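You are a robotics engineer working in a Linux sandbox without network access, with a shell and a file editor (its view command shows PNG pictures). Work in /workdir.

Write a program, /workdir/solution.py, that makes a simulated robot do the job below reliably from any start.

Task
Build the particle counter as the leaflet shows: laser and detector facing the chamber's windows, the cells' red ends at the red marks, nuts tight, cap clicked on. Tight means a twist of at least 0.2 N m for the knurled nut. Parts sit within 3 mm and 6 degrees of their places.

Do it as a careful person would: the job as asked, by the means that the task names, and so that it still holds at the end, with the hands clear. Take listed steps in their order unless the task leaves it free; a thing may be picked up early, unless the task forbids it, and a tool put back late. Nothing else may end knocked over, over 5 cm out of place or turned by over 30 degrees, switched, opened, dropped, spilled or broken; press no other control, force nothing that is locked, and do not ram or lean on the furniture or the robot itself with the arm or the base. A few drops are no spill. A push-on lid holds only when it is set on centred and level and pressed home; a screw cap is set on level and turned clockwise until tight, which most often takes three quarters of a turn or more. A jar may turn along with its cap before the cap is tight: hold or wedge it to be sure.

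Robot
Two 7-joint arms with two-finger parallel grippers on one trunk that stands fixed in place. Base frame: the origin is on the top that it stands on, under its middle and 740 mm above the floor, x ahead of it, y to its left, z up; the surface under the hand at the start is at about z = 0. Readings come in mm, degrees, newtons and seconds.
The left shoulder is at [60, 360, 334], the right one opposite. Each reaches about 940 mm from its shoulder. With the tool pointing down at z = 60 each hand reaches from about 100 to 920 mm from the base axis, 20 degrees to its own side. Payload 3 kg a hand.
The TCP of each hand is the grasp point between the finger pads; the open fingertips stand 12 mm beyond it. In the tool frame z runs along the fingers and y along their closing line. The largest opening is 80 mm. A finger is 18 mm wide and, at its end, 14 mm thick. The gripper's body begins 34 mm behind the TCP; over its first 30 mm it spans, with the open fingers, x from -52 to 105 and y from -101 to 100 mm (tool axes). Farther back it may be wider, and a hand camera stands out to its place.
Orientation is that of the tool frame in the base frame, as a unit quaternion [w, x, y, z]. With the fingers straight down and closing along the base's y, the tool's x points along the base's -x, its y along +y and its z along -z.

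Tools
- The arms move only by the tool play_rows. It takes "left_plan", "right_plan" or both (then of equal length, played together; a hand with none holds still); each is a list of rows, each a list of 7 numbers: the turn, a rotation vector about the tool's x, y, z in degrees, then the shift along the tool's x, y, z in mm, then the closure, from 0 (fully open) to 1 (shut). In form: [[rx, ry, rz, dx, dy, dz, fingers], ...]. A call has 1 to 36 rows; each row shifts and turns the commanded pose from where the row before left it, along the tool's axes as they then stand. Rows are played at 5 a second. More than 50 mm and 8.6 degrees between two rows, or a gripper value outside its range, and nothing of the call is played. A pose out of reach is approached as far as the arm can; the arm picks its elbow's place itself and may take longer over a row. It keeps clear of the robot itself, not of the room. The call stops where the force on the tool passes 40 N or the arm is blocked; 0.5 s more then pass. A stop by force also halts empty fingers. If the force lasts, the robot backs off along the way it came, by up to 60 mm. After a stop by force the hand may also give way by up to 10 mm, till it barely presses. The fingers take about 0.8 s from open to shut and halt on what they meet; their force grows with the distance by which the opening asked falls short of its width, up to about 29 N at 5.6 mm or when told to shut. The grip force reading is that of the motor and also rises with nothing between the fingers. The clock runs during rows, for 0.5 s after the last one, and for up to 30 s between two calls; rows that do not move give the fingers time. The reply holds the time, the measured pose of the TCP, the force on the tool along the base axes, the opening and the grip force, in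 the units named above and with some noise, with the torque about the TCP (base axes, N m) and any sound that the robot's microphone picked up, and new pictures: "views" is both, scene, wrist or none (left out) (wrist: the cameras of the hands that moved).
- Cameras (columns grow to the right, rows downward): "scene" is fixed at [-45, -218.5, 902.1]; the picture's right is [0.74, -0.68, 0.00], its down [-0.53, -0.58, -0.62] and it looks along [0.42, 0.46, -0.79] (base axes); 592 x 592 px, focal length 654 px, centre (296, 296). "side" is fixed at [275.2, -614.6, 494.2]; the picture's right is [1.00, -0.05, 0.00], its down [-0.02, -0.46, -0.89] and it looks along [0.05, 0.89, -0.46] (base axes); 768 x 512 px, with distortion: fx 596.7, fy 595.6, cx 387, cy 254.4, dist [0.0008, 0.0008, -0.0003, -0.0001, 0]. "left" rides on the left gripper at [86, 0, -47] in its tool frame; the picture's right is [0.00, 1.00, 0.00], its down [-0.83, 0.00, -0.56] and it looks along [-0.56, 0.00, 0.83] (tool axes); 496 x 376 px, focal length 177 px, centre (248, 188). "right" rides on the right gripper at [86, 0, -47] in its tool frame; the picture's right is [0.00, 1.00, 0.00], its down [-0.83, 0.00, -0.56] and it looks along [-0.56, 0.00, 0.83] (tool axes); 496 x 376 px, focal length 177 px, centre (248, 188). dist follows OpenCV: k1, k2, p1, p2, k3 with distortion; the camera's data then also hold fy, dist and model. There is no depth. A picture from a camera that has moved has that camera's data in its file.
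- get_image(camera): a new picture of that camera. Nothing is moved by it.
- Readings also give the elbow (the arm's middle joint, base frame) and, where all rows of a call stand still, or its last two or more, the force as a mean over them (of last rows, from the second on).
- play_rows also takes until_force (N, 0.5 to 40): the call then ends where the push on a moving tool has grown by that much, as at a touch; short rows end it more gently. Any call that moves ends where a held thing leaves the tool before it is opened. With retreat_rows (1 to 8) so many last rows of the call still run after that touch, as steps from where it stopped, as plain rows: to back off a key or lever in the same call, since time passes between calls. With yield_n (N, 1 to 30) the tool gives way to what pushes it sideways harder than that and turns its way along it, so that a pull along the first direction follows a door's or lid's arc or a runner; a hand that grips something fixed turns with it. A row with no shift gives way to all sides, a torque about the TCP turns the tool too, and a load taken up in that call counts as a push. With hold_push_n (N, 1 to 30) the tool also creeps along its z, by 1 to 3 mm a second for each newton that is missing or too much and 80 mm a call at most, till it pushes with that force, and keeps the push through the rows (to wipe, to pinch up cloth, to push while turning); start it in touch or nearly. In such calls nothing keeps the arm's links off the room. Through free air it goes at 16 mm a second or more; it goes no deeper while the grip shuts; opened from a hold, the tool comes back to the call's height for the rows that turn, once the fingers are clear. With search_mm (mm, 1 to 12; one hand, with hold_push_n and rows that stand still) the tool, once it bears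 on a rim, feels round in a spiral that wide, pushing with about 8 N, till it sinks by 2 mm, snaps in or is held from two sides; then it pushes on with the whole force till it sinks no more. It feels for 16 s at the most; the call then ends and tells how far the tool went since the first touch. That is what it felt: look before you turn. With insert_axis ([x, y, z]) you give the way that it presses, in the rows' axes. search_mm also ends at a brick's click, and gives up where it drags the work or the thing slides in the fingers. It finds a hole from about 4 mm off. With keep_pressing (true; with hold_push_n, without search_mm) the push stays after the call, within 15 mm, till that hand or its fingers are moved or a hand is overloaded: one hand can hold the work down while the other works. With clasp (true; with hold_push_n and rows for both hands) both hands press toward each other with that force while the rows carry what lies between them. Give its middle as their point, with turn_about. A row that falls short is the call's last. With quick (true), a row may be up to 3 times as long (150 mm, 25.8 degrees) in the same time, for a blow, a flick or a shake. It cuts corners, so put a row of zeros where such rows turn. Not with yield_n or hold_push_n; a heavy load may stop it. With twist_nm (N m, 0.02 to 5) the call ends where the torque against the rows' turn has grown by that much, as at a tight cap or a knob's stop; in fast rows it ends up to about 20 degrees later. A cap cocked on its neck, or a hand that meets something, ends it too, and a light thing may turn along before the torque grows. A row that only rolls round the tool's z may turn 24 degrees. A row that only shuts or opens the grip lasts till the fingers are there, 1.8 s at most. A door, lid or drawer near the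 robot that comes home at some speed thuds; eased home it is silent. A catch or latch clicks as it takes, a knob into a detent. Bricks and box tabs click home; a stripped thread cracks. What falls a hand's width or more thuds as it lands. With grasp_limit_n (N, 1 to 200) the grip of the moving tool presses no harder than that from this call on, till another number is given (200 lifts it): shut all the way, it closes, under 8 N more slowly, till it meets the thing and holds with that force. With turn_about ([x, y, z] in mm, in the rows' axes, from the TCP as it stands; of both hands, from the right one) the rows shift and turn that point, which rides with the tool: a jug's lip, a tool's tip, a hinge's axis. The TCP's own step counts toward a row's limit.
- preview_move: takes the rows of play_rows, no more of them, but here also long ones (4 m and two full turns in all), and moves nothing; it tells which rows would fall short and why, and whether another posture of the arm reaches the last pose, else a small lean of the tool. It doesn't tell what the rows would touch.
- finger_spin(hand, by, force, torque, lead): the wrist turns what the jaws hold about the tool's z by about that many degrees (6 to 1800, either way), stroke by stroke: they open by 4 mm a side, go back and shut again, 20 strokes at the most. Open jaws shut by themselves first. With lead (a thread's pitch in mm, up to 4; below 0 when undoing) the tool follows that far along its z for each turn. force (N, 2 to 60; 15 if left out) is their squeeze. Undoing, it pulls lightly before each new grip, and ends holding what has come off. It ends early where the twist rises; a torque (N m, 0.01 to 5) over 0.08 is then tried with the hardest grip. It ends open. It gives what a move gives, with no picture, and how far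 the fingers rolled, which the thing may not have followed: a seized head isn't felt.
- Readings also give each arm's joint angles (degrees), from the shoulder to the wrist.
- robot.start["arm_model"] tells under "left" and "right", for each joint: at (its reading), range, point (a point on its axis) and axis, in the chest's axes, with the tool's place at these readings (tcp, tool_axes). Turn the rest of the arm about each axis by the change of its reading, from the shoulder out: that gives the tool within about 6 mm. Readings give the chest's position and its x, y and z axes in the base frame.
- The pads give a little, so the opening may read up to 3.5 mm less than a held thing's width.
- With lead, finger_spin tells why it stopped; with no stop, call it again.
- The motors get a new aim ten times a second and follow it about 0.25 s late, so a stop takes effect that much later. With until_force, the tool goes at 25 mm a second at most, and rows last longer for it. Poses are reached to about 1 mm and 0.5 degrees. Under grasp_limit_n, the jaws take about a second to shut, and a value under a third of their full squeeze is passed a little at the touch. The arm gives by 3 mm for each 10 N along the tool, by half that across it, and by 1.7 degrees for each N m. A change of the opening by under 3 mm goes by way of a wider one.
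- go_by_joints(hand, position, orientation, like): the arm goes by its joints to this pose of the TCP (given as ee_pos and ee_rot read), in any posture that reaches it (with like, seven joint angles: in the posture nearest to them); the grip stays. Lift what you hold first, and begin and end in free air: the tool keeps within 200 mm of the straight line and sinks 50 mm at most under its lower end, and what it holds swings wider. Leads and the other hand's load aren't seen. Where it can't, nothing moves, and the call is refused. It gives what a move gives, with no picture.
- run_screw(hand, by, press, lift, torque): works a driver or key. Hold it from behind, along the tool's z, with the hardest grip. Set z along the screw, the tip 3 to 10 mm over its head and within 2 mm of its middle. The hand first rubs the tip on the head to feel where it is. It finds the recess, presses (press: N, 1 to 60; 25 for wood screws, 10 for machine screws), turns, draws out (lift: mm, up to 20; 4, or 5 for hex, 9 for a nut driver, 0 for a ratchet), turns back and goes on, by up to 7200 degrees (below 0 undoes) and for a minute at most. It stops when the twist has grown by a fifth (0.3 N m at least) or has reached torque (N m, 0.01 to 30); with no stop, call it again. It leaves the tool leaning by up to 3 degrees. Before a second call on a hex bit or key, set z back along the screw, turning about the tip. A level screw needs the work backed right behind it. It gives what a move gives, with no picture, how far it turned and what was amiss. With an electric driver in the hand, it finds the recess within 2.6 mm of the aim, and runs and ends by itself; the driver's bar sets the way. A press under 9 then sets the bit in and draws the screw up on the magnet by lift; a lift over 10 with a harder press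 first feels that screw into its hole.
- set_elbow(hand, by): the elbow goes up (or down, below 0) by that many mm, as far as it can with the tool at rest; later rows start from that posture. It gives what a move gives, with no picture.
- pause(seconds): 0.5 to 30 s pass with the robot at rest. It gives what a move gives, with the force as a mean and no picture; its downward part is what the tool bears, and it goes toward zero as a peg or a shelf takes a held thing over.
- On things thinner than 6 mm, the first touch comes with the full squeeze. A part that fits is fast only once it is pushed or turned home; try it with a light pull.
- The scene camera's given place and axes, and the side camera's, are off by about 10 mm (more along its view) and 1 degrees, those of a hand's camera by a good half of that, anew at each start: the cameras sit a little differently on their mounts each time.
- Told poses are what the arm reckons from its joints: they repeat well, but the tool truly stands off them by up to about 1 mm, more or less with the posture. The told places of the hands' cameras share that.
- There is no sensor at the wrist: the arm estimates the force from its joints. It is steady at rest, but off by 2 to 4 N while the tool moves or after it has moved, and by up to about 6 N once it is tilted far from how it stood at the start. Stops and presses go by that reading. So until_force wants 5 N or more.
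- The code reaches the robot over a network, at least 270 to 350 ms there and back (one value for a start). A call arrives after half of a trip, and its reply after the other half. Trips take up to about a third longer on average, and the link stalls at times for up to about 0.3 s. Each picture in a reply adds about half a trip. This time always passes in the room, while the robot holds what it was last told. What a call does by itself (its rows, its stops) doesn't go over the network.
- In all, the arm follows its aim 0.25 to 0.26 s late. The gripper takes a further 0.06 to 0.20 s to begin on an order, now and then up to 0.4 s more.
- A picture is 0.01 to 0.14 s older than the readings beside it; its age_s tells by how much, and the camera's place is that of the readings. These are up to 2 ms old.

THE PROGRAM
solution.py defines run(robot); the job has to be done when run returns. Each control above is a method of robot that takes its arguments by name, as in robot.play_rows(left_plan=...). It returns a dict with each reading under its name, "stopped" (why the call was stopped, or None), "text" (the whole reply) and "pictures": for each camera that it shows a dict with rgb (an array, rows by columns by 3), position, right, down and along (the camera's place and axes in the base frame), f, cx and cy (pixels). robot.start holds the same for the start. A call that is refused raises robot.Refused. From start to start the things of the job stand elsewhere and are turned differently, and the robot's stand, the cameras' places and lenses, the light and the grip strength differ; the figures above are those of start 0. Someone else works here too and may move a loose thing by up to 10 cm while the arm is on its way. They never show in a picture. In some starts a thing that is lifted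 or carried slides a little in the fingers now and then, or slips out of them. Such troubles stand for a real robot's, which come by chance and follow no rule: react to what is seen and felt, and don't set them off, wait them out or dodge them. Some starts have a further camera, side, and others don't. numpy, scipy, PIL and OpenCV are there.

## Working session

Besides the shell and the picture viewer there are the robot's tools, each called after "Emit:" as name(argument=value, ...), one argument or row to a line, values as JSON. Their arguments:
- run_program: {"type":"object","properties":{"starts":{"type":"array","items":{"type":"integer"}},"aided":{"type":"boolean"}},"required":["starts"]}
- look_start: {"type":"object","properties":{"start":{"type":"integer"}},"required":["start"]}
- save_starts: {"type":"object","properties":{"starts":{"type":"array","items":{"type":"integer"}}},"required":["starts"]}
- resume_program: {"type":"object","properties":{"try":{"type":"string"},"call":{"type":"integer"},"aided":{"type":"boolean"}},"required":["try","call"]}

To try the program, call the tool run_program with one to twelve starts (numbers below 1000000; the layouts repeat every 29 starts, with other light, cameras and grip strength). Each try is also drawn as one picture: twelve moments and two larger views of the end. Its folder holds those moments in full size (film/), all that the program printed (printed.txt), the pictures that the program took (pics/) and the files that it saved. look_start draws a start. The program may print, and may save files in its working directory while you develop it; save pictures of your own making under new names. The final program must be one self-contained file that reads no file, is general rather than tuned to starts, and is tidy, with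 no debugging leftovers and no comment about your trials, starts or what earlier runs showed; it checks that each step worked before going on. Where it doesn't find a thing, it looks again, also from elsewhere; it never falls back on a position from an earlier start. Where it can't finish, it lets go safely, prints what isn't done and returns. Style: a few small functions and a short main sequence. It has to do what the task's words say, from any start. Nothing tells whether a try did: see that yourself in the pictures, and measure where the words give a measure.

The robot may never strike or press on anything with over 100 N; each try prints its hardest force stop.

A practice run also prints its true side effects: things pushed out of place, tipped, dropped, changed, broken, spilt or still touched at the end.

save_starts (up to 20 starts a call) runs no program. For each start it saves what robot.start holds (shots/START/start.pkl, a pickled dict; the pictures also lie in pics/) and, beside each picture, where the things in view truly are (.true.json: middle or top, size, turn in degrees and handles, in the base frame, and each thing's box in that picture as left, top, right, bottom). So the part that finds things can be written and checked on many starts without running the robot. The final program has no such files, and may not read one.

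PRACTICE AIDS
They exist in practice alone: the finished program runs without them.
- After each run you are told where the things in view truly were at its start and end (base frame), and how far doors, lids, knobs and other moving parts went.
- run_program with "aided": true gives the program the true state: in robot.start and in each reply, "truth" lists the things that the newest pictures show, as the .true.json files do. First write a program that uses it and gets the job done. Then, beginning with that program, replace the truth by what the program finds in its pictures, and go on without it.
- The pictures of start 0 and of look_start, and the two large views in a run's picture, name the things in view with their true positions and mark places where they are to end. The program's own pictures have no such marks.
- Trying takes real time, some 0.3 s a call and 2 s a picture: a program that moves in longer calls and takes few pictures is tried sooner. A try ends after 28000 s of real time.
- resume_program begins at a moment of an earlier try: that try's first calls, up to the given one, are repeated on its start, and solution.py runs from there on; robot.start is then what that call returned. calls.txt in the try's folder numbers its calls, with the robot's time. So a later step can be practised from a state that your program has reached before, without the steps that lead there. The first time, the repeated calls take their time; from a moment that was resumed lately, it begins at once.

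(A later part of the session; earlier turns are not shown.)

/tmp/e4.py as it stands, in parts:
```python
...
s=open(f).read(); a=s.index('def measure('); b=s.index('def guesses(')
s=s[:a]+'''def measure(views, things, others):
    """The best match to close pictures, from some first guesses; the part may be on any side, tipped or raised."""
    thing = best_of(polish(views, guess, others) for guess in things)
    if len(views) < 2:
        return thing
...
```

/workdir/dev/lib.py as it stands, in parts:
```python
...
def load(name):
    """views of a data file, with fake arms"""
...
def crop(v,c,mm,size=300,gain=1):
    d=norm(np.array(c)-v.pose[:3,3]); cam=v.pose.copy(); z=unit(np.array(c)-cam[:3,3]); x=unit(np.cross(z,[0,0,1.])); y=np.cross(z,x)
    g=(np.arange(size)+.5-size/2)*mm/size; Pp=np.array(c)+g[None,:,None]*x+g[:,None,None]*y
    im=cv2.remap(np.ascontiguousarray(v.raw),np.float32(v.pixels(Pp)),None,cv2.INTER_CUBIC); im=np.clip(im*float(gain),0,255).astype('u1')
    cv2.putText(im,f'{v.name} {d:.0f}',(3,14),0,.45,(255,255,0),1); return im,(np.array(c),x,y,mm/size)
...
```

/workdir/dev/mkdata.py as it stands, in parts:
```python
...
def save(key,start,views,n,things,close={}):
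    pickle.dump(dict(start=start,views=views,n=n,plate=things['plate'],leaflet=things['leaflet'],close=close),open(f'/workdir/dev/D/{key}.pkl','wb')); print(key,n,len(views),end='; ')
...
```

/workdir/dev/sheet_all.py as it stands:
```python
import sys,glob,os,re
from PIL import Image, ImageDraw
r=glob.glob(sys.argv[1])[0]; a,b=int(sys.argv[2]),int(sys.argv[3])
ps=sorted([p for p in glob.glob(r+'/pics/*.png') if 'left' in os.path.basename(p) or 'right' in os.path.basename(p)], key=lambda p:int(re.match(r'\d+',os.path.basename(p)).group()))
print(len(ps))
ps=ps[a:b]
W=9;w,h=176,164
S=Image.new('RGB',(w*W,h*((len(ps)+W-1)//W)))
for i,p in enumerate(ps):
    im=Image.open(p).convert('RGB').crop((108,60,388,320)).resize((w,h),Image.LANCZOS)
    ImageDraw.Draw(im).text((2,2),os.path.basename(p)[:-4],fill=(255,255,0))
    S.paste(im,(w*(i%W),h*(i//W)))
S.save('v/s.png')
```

View /workdir/v/s.png

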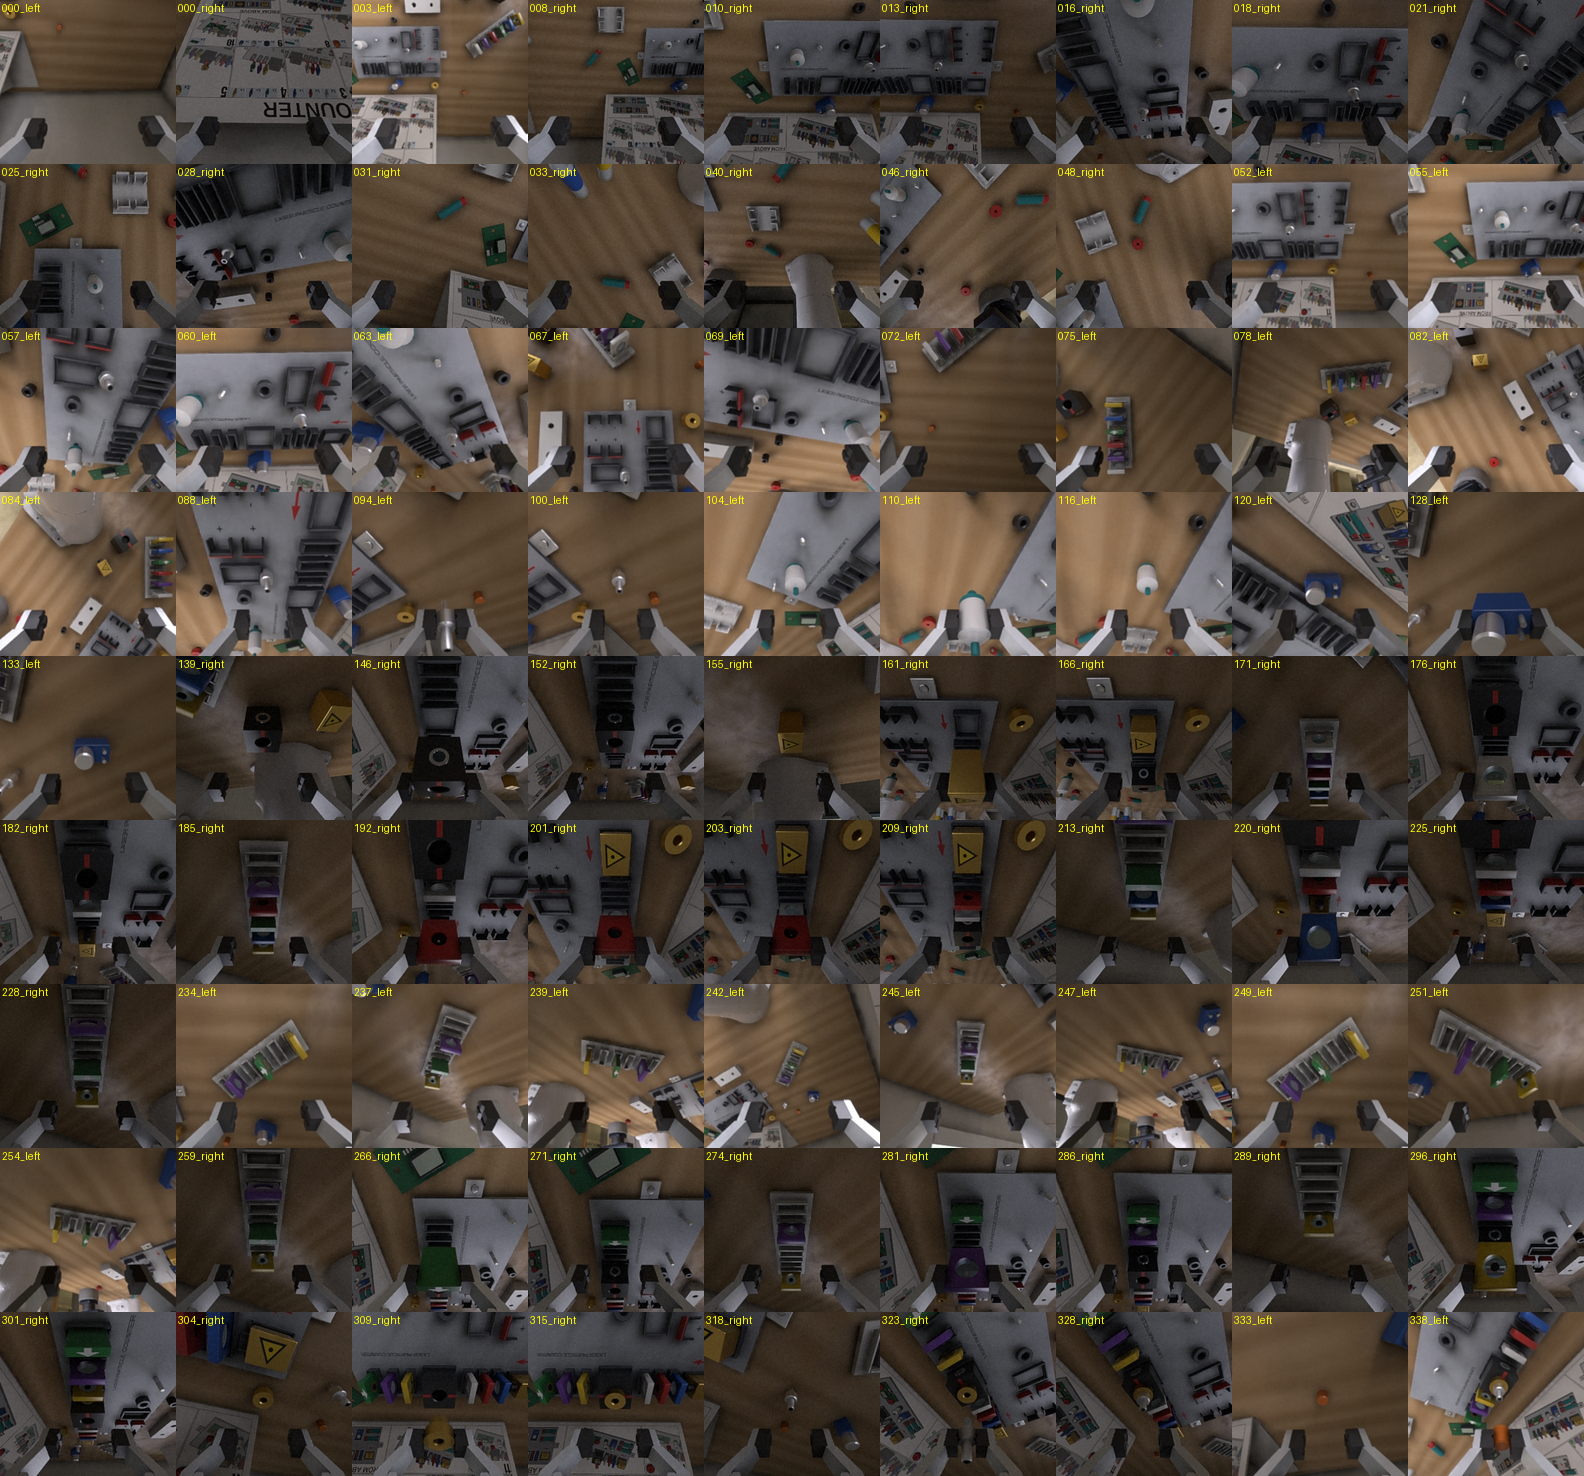

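```bash
cd /workdir; rm -f v/s.png; python dev/sheet_all.py 'runs/054_start143' 81 140; sed -n 1,400p src/h_do.py
```

```text
138
# ---------------------------------------------------------------- handling

STILL = np.zeros(6)


def confirm(bench, name, view):
    """Measures a part anew where it is thought to be; one picture is not enough to take it as turned over."""
    thing, others = bench.things[name], bench.others(name)
    view.expect(others)
    found = polish([view], thing, others)
    log(name, "seen", found.score, step_of(inv(thing.pose) @ thing.shape.nearest(found.pose, thing.pose)), view=view, thing=found)
    if thing.shape.angle_between(found.pose, thing.pose) > 30:
        found = Thing(thing.shape, thing.pose, 0)
    if found.score + 0.15 * thing.refound < min(0.25, 0.5 * thing.score):
        raise Lost(name)
    thing.pose = thing.shape.nearest(found.pose, thing.pose)


def as_seen(bench, view, pose):
    """A pose on the base plate, shifted as the plate is in this picture."""
    plate = Thing(PLATE, bench.plate.pose)
    fit([view], plate, bench.others("plate"), (1, 1, 1, 0.1, 0.1, 0.2), (2.5, 1.5))
    return shift(*(plate.pose @ inv(bench.plate.pose) @ pose - pose)[:2, 3]) @ pose


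def hover(bench, arm, stop, boxes, *without):
    """Brings the tool over the stop."""
    pose = shift(z=LIFT) @ stop.pose
    bench.park(bench.arms[arm is bench.arms[0]])
    try:
        if max(gap(arm.pose, pose)) > 12 or not arm.slide(pose):
            bench.room(arm, *without).travel(stop.joints, pose, boxes)
    except NoWay:
        arm.failed.append(stop.pose)
        raise


def approach(bench, arm, stop):
    """Brings the empty hand over the stop, and gives its picture from there."""
    arm.open_to(stop.opening)
    hover(bench, arm, stop, hand_boxes(stop.opening))
    return arm.picture()


class Hold:
    """A part in a hand."""

    def __init__(self, bench, name, plan):
        self.bench, self.name, self.thing = bench, name, bench.things[name]
        self.arm, self.width, self.pose = plan.arm, plan.grip.width, inv(plan.grip.pose)
        self.rest, self.end, self.clicked = self.thing.pose, plan.end, False

    def check(self):
        """Follows the part while the fingers show that it is between them; if it has left them, it may lie below."""
        self.thing.pose = self.arm.pose @ self.pose
        self.clicked |= "snap" in self.arm.reply["text"]
        if not -4 < self.arm.opening - self.width < 2.5:
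            log(self.name, "not in the hand", self.arm.opening - self.width)
            below = [pose for pose in (self.rest, self.bench.seat(self.name))
                     if norm((pose - self.thing.pose)[:2, 3]) < 25]
            self.thing.pose = [*below, self.thing.pose][0]
            raise Lost(self.name)

    def take(self, stop):
        """Grips the part and lifts it; tells whether it lay close enough to where the grip was planned for."""
        arm, before = self.arm, self.thing.pose
        confirm(self.bench, self.name, approach(self.bench, arm, stop))
        grasp = self.thing.pose @ inv(before) @ stop.pose
        if max(np.divide(gap(grasp, stop.pose), (3, 5))) > 1:
            return False
        arrived = arm.slide(grasp, 25, until_force=10)
        log(self.name, arm.side, "down", arm.reply["stopped"], step_of(inv(grasp) @ arm.pose), "slant", grasp[Z, Z])
        if not arrived:
            arm.failed.append(stop.pose)
            raise Lost(self.name)
        arm.open_to(0)
        self.pose = motion(step_of(inv(arm.pose) @ grasp) * (1, 0, 1, 0, 1, 0)) @ self.pose
        log(self.name, "shut", arm.opening - self.width, step_of(inv(grasp) @ arm.pose), arm.force)
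        self.check()
        arm.slide(shift(z=LIFT) @ grasp, 60)
        log(self.name, "lifted", arm.reply["stopped"], arm.opening - self.width)
        self.check()
        return True

    def differs(self, pose):
        """Whether a pose in the hand is not the known one; its depth in the picture is too unsure to count."""
        known, seen = apply(self.pose, self.thing.shape.middle), apply(pose, self.thing.shape.middle)
        return norm(np.cross(seen - known, unit(known - self.arm.mount[:3, 3]))) > 2 or gap(pose, self.pose)[1] > 6

    def look(self):
        """Sees whether the part has slid or swung between the pads; gives the picture, or None if it plainly has."""
        view, others = self.arm.picture(), self.bench.others(self.name)
        self.check()
        view.expect(others)
        tool, poses = view.pose @ inv(self.arm.mount), [self.pose]
        for down, tilt in itertools.product((0, 4), (0, -10, 10)):
            thing = Thing(self.thing.shape, tool @ shift(*down * -tool[Z, :3]) @ turn(Y, tilt) @ self.pose)
            fit([view], thing, others, (3, 0.2, 3, 0.2, 8 if tilt else 0, 0.2), axes=tool)
            poses.append(inv(tool) @ thing.pose)
        found = max(poses, key=lambda pose: support([view], Thing(self.thing.shape, tool @ pose), others)
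                    - 0.15 * self.differs(pose))
        log(self.name, "in hand", *[support([view], Thing(thing.shape, tool @ pose), others) for pose in (*poses[:2], found)], step_of(found @ inv(self.pose)), view=view, thing=Thing(thing.shape, tool @ found))
        if not self.differs(found):
            return view
        log(self.name, "SLID")
        self.pose = found
        return None

    def bring(self, goals):
        """Carries the part over the best of the goals; gives the stop, the goal and a picture."""
        for _ in range(6):
            room = self.bench.room(self.arm, self.name)
            poses = all_variants(kind_of(self.name), goals) @ inv(self.pose)
            stop = best_stop(room, stops(room.around(goals[0]), poses, self.width, 12, 30, -0.9), 30)
            if stop.joints is None:
                break
            body = apply(self.pose, self.thing.shape.corners)
            boxes = np.vstack([hand_boxes(self.width), [[body.min(0), body.max(0)]]])
            try:
                hover(self.bench, self.arm, stop, boxes, self.name)
            except NoWay:
                continue
            finally:
                self.check()
            view = self.look()
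            if view:
                return stop, stop.pose @ self.pose, view
        raise NoWay("the %s cannot be set down as it is held" % self.name)

    def lower(self, goal):
        """Lowers the part till it bears on something; gives how far it is then above the goal."""
        self.arm.slide(shift(z=32) @ goal @ inv(self.pose), 60)
        self.arm.slide(shift(z=-5) @ goal @ inv(self.pose), 15, until_force=8)
        self.check()
        log(self.name, "lowered", self.arm.reply["stopped"], (self.thing.pose - goal)[:3, 3], self.arm.force, heard(self.arm))
        return self.thing.pose[Z, 3] - goal[Z, 3]

    def press(self, goal, force, **options):
        """Pushes the part down; gives how far it is then above the goal."""
        self.arm.play([STILL] * 10, hold_push_n=force, insert_axis=(-self.arm.pose[Z, :3]).tolist(), **options)
        self.arm.aim = self.arm.pose
        self.check()
        log(self.name, "pressed", self.arm.reply["stopped"], (self.thing.pose - goal)[:3, 3], self.arm.force, heard(self.arm))
        return self.thing.pose[Z, 3] - goal[Z, 3]

    def release(self, stop, goal):
        self.arm.open_to(stop.opening)
        self.arm.slide(shift(z=LIFT) @ self.arm.pose, 80)
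        self.thing.pose, self.thing.refound = goal, 0
        confirm(self.bench, self.name, self.arm.picture())

    def set_down(self, choices):
        """Puts the part on the table, at the first list of poses that the arm can get to."""
        for goals in choices:
            with contextlib.suppress(NoWay):
                stop, goal, _ = self.bring(goals)
                self.lower(goal)
                return self.release(stop, self.thing.shape.resting(goal, 0))
        raise Trouble("the %s cannot be set down" % self.name)

    def insert(self):
        """Puts the part into its seat; the cap has to click."""
        for _ in range(3):
            stop, goal, view = self.bring([self.bench.seat(self.name)])
            aim = as_seen(self.bench, view, goal)
            log(self.name, "seat", (aim - goal)[:3, 3], "slant", stop.pose[Z, Z])
            home = self.lower(aim) < 2 or self.press(aim, 12, search_mm=5) < 4
            if self.name == "cap":
                home = self.clicked or self.press(aim, 22) < 3 and self.clicked
            if home:
                return self.release(stop, goal)
            self.arm.failed.append(stop.pose)
            self.arm.slide(shift(z=LIFT) @ stop.pose, 40)
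        raise NoWay("the %s does not go into its seat" % self.name)


def plan_for(bench, name, start, goals, hemmed_in=False):
    rooms, kind = [bench.room(arm, name) for arm in bench.arms], kind_of(name)
    ways = tight_grips(rooms[0].around(start), kind, start) if hemmed_in else grips(kind)
    return best_plan(rooms, kind, start, goals, ways)


def take(bench, name, goals, hemmed_in=False):
    """Picks the part with a grip that suits one of the goals; None if there is no such grip."""
    for _ in range(10):
        plan = plan_for(bench, name, bench.things[name].pose, goals, hemmed_in)
        if plan is None:
            log(name, "no plan")
            return None
        log(name, "plan", plan.arm.side, plan.grip.cost, plan.start.cost, plan.end.cost)
        hold = Hold(bench, name, plan)
        with contextlib.suppress(NoWay):
            if hold.take(plan.start):
                return hold
    return None


def parking(bench, name):
    """Lists of poses on free spots: upright ones first, then those from which the part can be seated or stood up.

    A small part that has fallen over can be turned only by a hand that stays a little higher."""
    thing, spots = bench.things[name], bench.free_spots(name)
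    ways, levels = rests(thing.shape, True), [shift(z=z) for z in (0, 6, 12, 20) if not z or thing.pose[Z, Z] < 0.7]
    upright = ways[:, Z, Z] > 0.9
    yield from (level @ spot @ ways[upright] for level in levels for spot in spots)
    for spot, is_last_step in itertools.product(spots[:2], (True, False)):
        goals = [bench.seat(name)] if is_last_step else levels[-1] @ spot @ ways[upright]
        poses = [pose for pose in spot @ ways[~upright] if plan_for(bench, name, pose, goals)]
        yield from (level @ np.array(poses) for level in levels if poses)


def move_aside(bench, name, hemmed_in=False):
    """Sets a part on a free spot, upright if possible; tells whether it could be gripped for that."""
    for goals in parking(bench, name):
        hold = take(bench, name, goals, hemmed_in)
        if hold:
            bench.moves[name] += 1
            hold.set_down(itertools.chain([goals], parking(bench, name)))
            return True
    return False


def let_go(bench):
    """Sets down whatever a hand holds, and takes the hands out of the low room."""
    for arm in bench.arms:
        if arm.closure == 1 and arm.opening > 5:
            arm.slide(shift(z=15 - arm.pose[Z, 3]) @ arm.pose, 25, until_force=8)
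        if arm.closure == 1:
            arm.open_to(arm.opening + 6)
        if arm.pose[Z, 3] < 90:
            arm.slide(shift(z=90 - arm.pose[Z, 3]) @ arm.pose, 60)


def persist(bench, step, name):
    """Repeats a step till it tells that it is done, and finds the parts that get lost on the way."""
    for arm in bench.arms:
        arm.failed.clear()
    for _ in range(12):
        try:
            if step(bench, name):
                return
        except Trouble as trouble:
            log(name, "TROUBLE", type(trouble).__name__, trouble)
            let_go(bench)
            bench.locate(trouble.args[0] if isinstance(trouble, Lost) else name)
    raise Trouble("the %s does not get to its place" % name)


def clear_away(bench, name):
    """Moves a part that stands on the base plate, or so close to it that the parts before it would shut it in."""
    thing, later = bench.things[name], copy.copy(bench)
    earlier = ORDER[:ORDER.index(name)]
    later.things = bench.things | {other: Thing(shape_of(other), bench.seat(other)) for other in earlier}
    outside = (np.abs(thing.middle - bench.plate.middle)[:2] - SLAB.corners.max(0)[:2]).max()
    in_the_way = outside < 3 or outside < 100 and not (plan_for(later, name, thing.pose, [bench.seat(name)])
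                                                       or plan_for(later, name, thing.pose, next(parking(later, name))))
    if in_the_way:
        move_aside(bench, name)
    return True


def is_seated(bench, name):
    thing, seat, play = bench.things[name], bench.seat(name), 1.6 if name in RACK_PLACES else 2.5
    off = thing.middle - apply(seat, thing.shape.middle)
    off[Z] -= np.clip(off[Z], -THREAD, 0) * (kind_of(name) == "nut")
    return norm(off) < play and thing.shape.angle_between(thing.pose, seat) < 5


def make_room(bench, name):
    """Moves the part to a free spot, or else a loose part that stands close to it or to its seat."""
    places = np.array([bench.things[name].middle, bench.seat(name)[:3, 3]])
    apart = {other: norm(places - bench.things[other].middle).min() for other in ORDER[ORDER.index(name):]}
    moves = sorted([(apart[other] + 45 * bench.moves[other], other, False) for other in apart] + [(110, name, True)])
    if not any(move_aside(bench, other, hemmed_in) for cost, other, hemmed_in in moves if cost < 150):
        raise Trouble("the %s cannot be gripped" % name)


def install(bench, name):
    """Brings a part to its seat, by way of a free spot if need be; tells whether it is seen there."""
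    if is_seated(bench, name):
        bench.things[name].pose = bench.seat(name)
        return True
    hold = take(bench, name, [bench.seat(name)])
    if not hold:
        make_room(bench, name)
        return False
    try:
        hold.insert()
    except NoWay:
        hold.arm.failed.append(hold.end.pose)
        hold.set_down(parking(bench, name))
        return False
    if not is_seated(bench, name):
        raise Lost(name)
    return install(bench, name)
```

View /workdir/v/s.png

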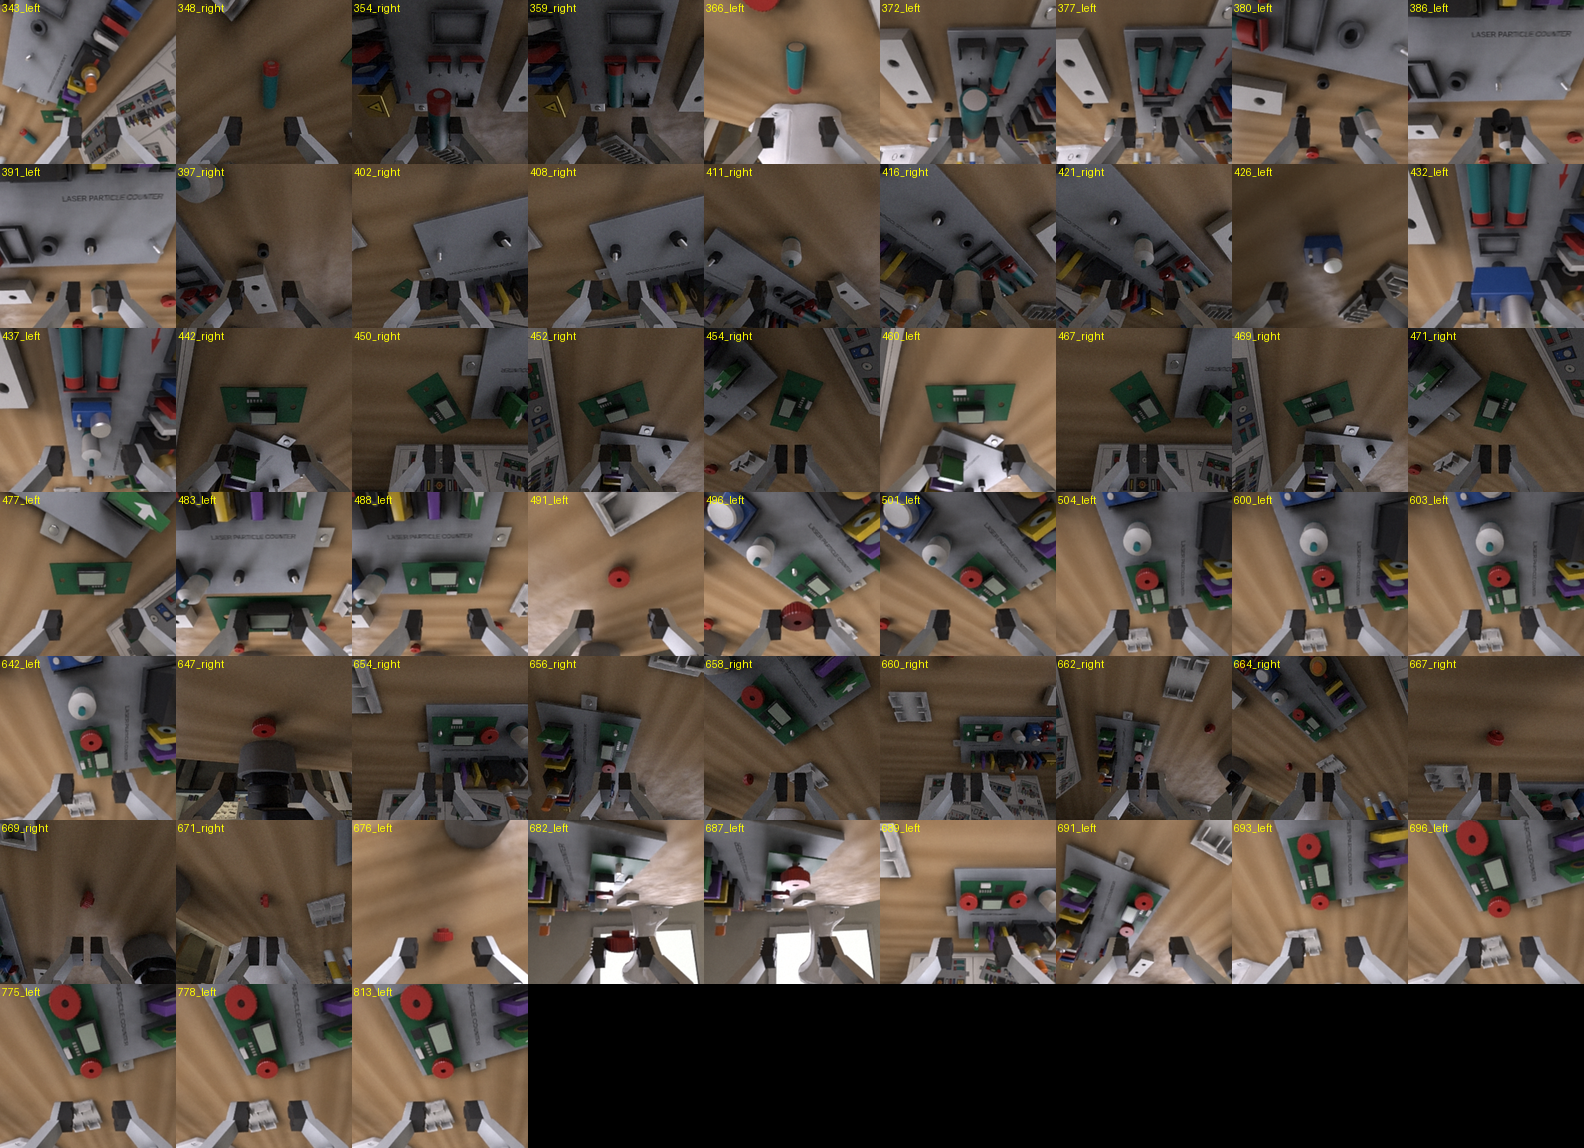

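```bash
cd /workdir; rm -f v/s.png; python - <<'EOF'
from PIL import Image, ImageDraw
import json
r='runs/054_start143/pics/'
ns=['442_right','450_right','460_left','467_right','477_left','483_left']
S=Image.new('RGB',(520*3,480*2))
for i,n in enumerate(ns):
    im=Image.open(r+n+'.png').convert('RGB').crop((118,80,378,320)).resize((520,480),Image.LANCZOS).point(lambda v:min(255,int(255*(v/255)**0.7)))
    ImageDraw.Draw(im).text((2,2),n,fill=(255,255,0)); S.paste(im,(520*(i%3),480*(i//3)))
    d=json.load(open(r+n+'.json')); print(n,d['position'],d['along'])
S.save('v/s.png')
EOF
grep -n "board" src/*.py | cut -c1-200; sed -n 380,440p runs/054_start143/calls.txt | awk '{printf "%s:%s:%s  ", $1,$2,substr($4,1,4)}'
```

```text
442_right [472.1, -217.4, 115.5] [-0.2639, 0.4953, -0.8276]
450_right [341.4, -149.7, 141.0] [0.5615, -0.003, -0.8274]
460_left [478.5, -214.6, 117.2] [-0.2833, 0.4843, -0.8277]
467_right [343.4, -149.2, 141.2] [0.5623, -0.0006, -0.8269]
477_left [391.6, -66.5, 117.8] [0.2853, -0.4853, -0.8264]
483_left [421.9, -39.5, 140.4] [-0.5632, 0.003, -0.8263]
src/b1_kit.py:13:    "capsule": (-44, -2, DECK), "pump": (-44, 40, DECK), "board": (-44, -90, 22),
src/b1_kit.py:111:    "board": [block("green", 53.6, 101, (0, 1.5)), block("navy", (-1.7, 19.7), 33.8, (1.5, 11.8)),
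src/f0_grip.py:16:    "board": [((9, 0, 6.6), Y, 33.8, 10.7, 5.1), ((9, 5, 6.6), X, 21.4, 8, 5.1)],
src/g0_survey.py:3:SEARCH_ORDER = ["cell 1", "cell 2", "board", "pump", "nut 1", "nut 2", "rack", "chamber", "laser", "sleeve", "tray",
src/i_nuts.py:49:    """How far the nut still stands above the board."""
src/i_nuts.py:62:    """Screws the nut down; tells whether it feels tight, is seen on the board and has not sunk any further."""
380:891.4:play  381:893.0:play  382:896.6:play  383:898.3:play  384:900.0:play  385:901.1:play  386:902.8:play  387:906.5:go_b  388:909.7:go_b  389:911.7:go_b  390:912.9:play  391:916.7:play  392:918.2:play  393:920.1:play  394:921.5:play  395:922.8:play  396:926.7:go_b  397:927.9:play  398:931.5:go_b  399:932.7:play  400:936.7:go_b  401:937.8:play  402:950.4:play  403:952.5:go_b  404:958.3:go_b  405:963.8:go_b  406:965.4:go_b  407:966.5:play  408:970.6:play  409:972.9:play  410:976.1:go_b  411:979.3:go_b  412:982.7:go_b  413:983.8:play  414:987.4:go_b  415:988.6:play  416:992.7:go_b  417:993.8:play  418:1006.1:play  419:1008.2:go_b  420:1014.0:go_b  421:1016.4:go_b  422:1018.4:go_b  423:1019.5:play  424:1023.3:play  425:1025.3:play  426:1027.1:play  427:1031.0:go_b  428:1032.2:play  429:1033.9:play  430:1037.5:play  431:1039.0:play  432:1040.8:play  433:1041.9:play  434:1044.7:play  435:1046.5:go_b  436:1047.6:play  437:1051.2:play  438:1053.1:play  439:1055.0:play  440:1057.4:go_b  
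```

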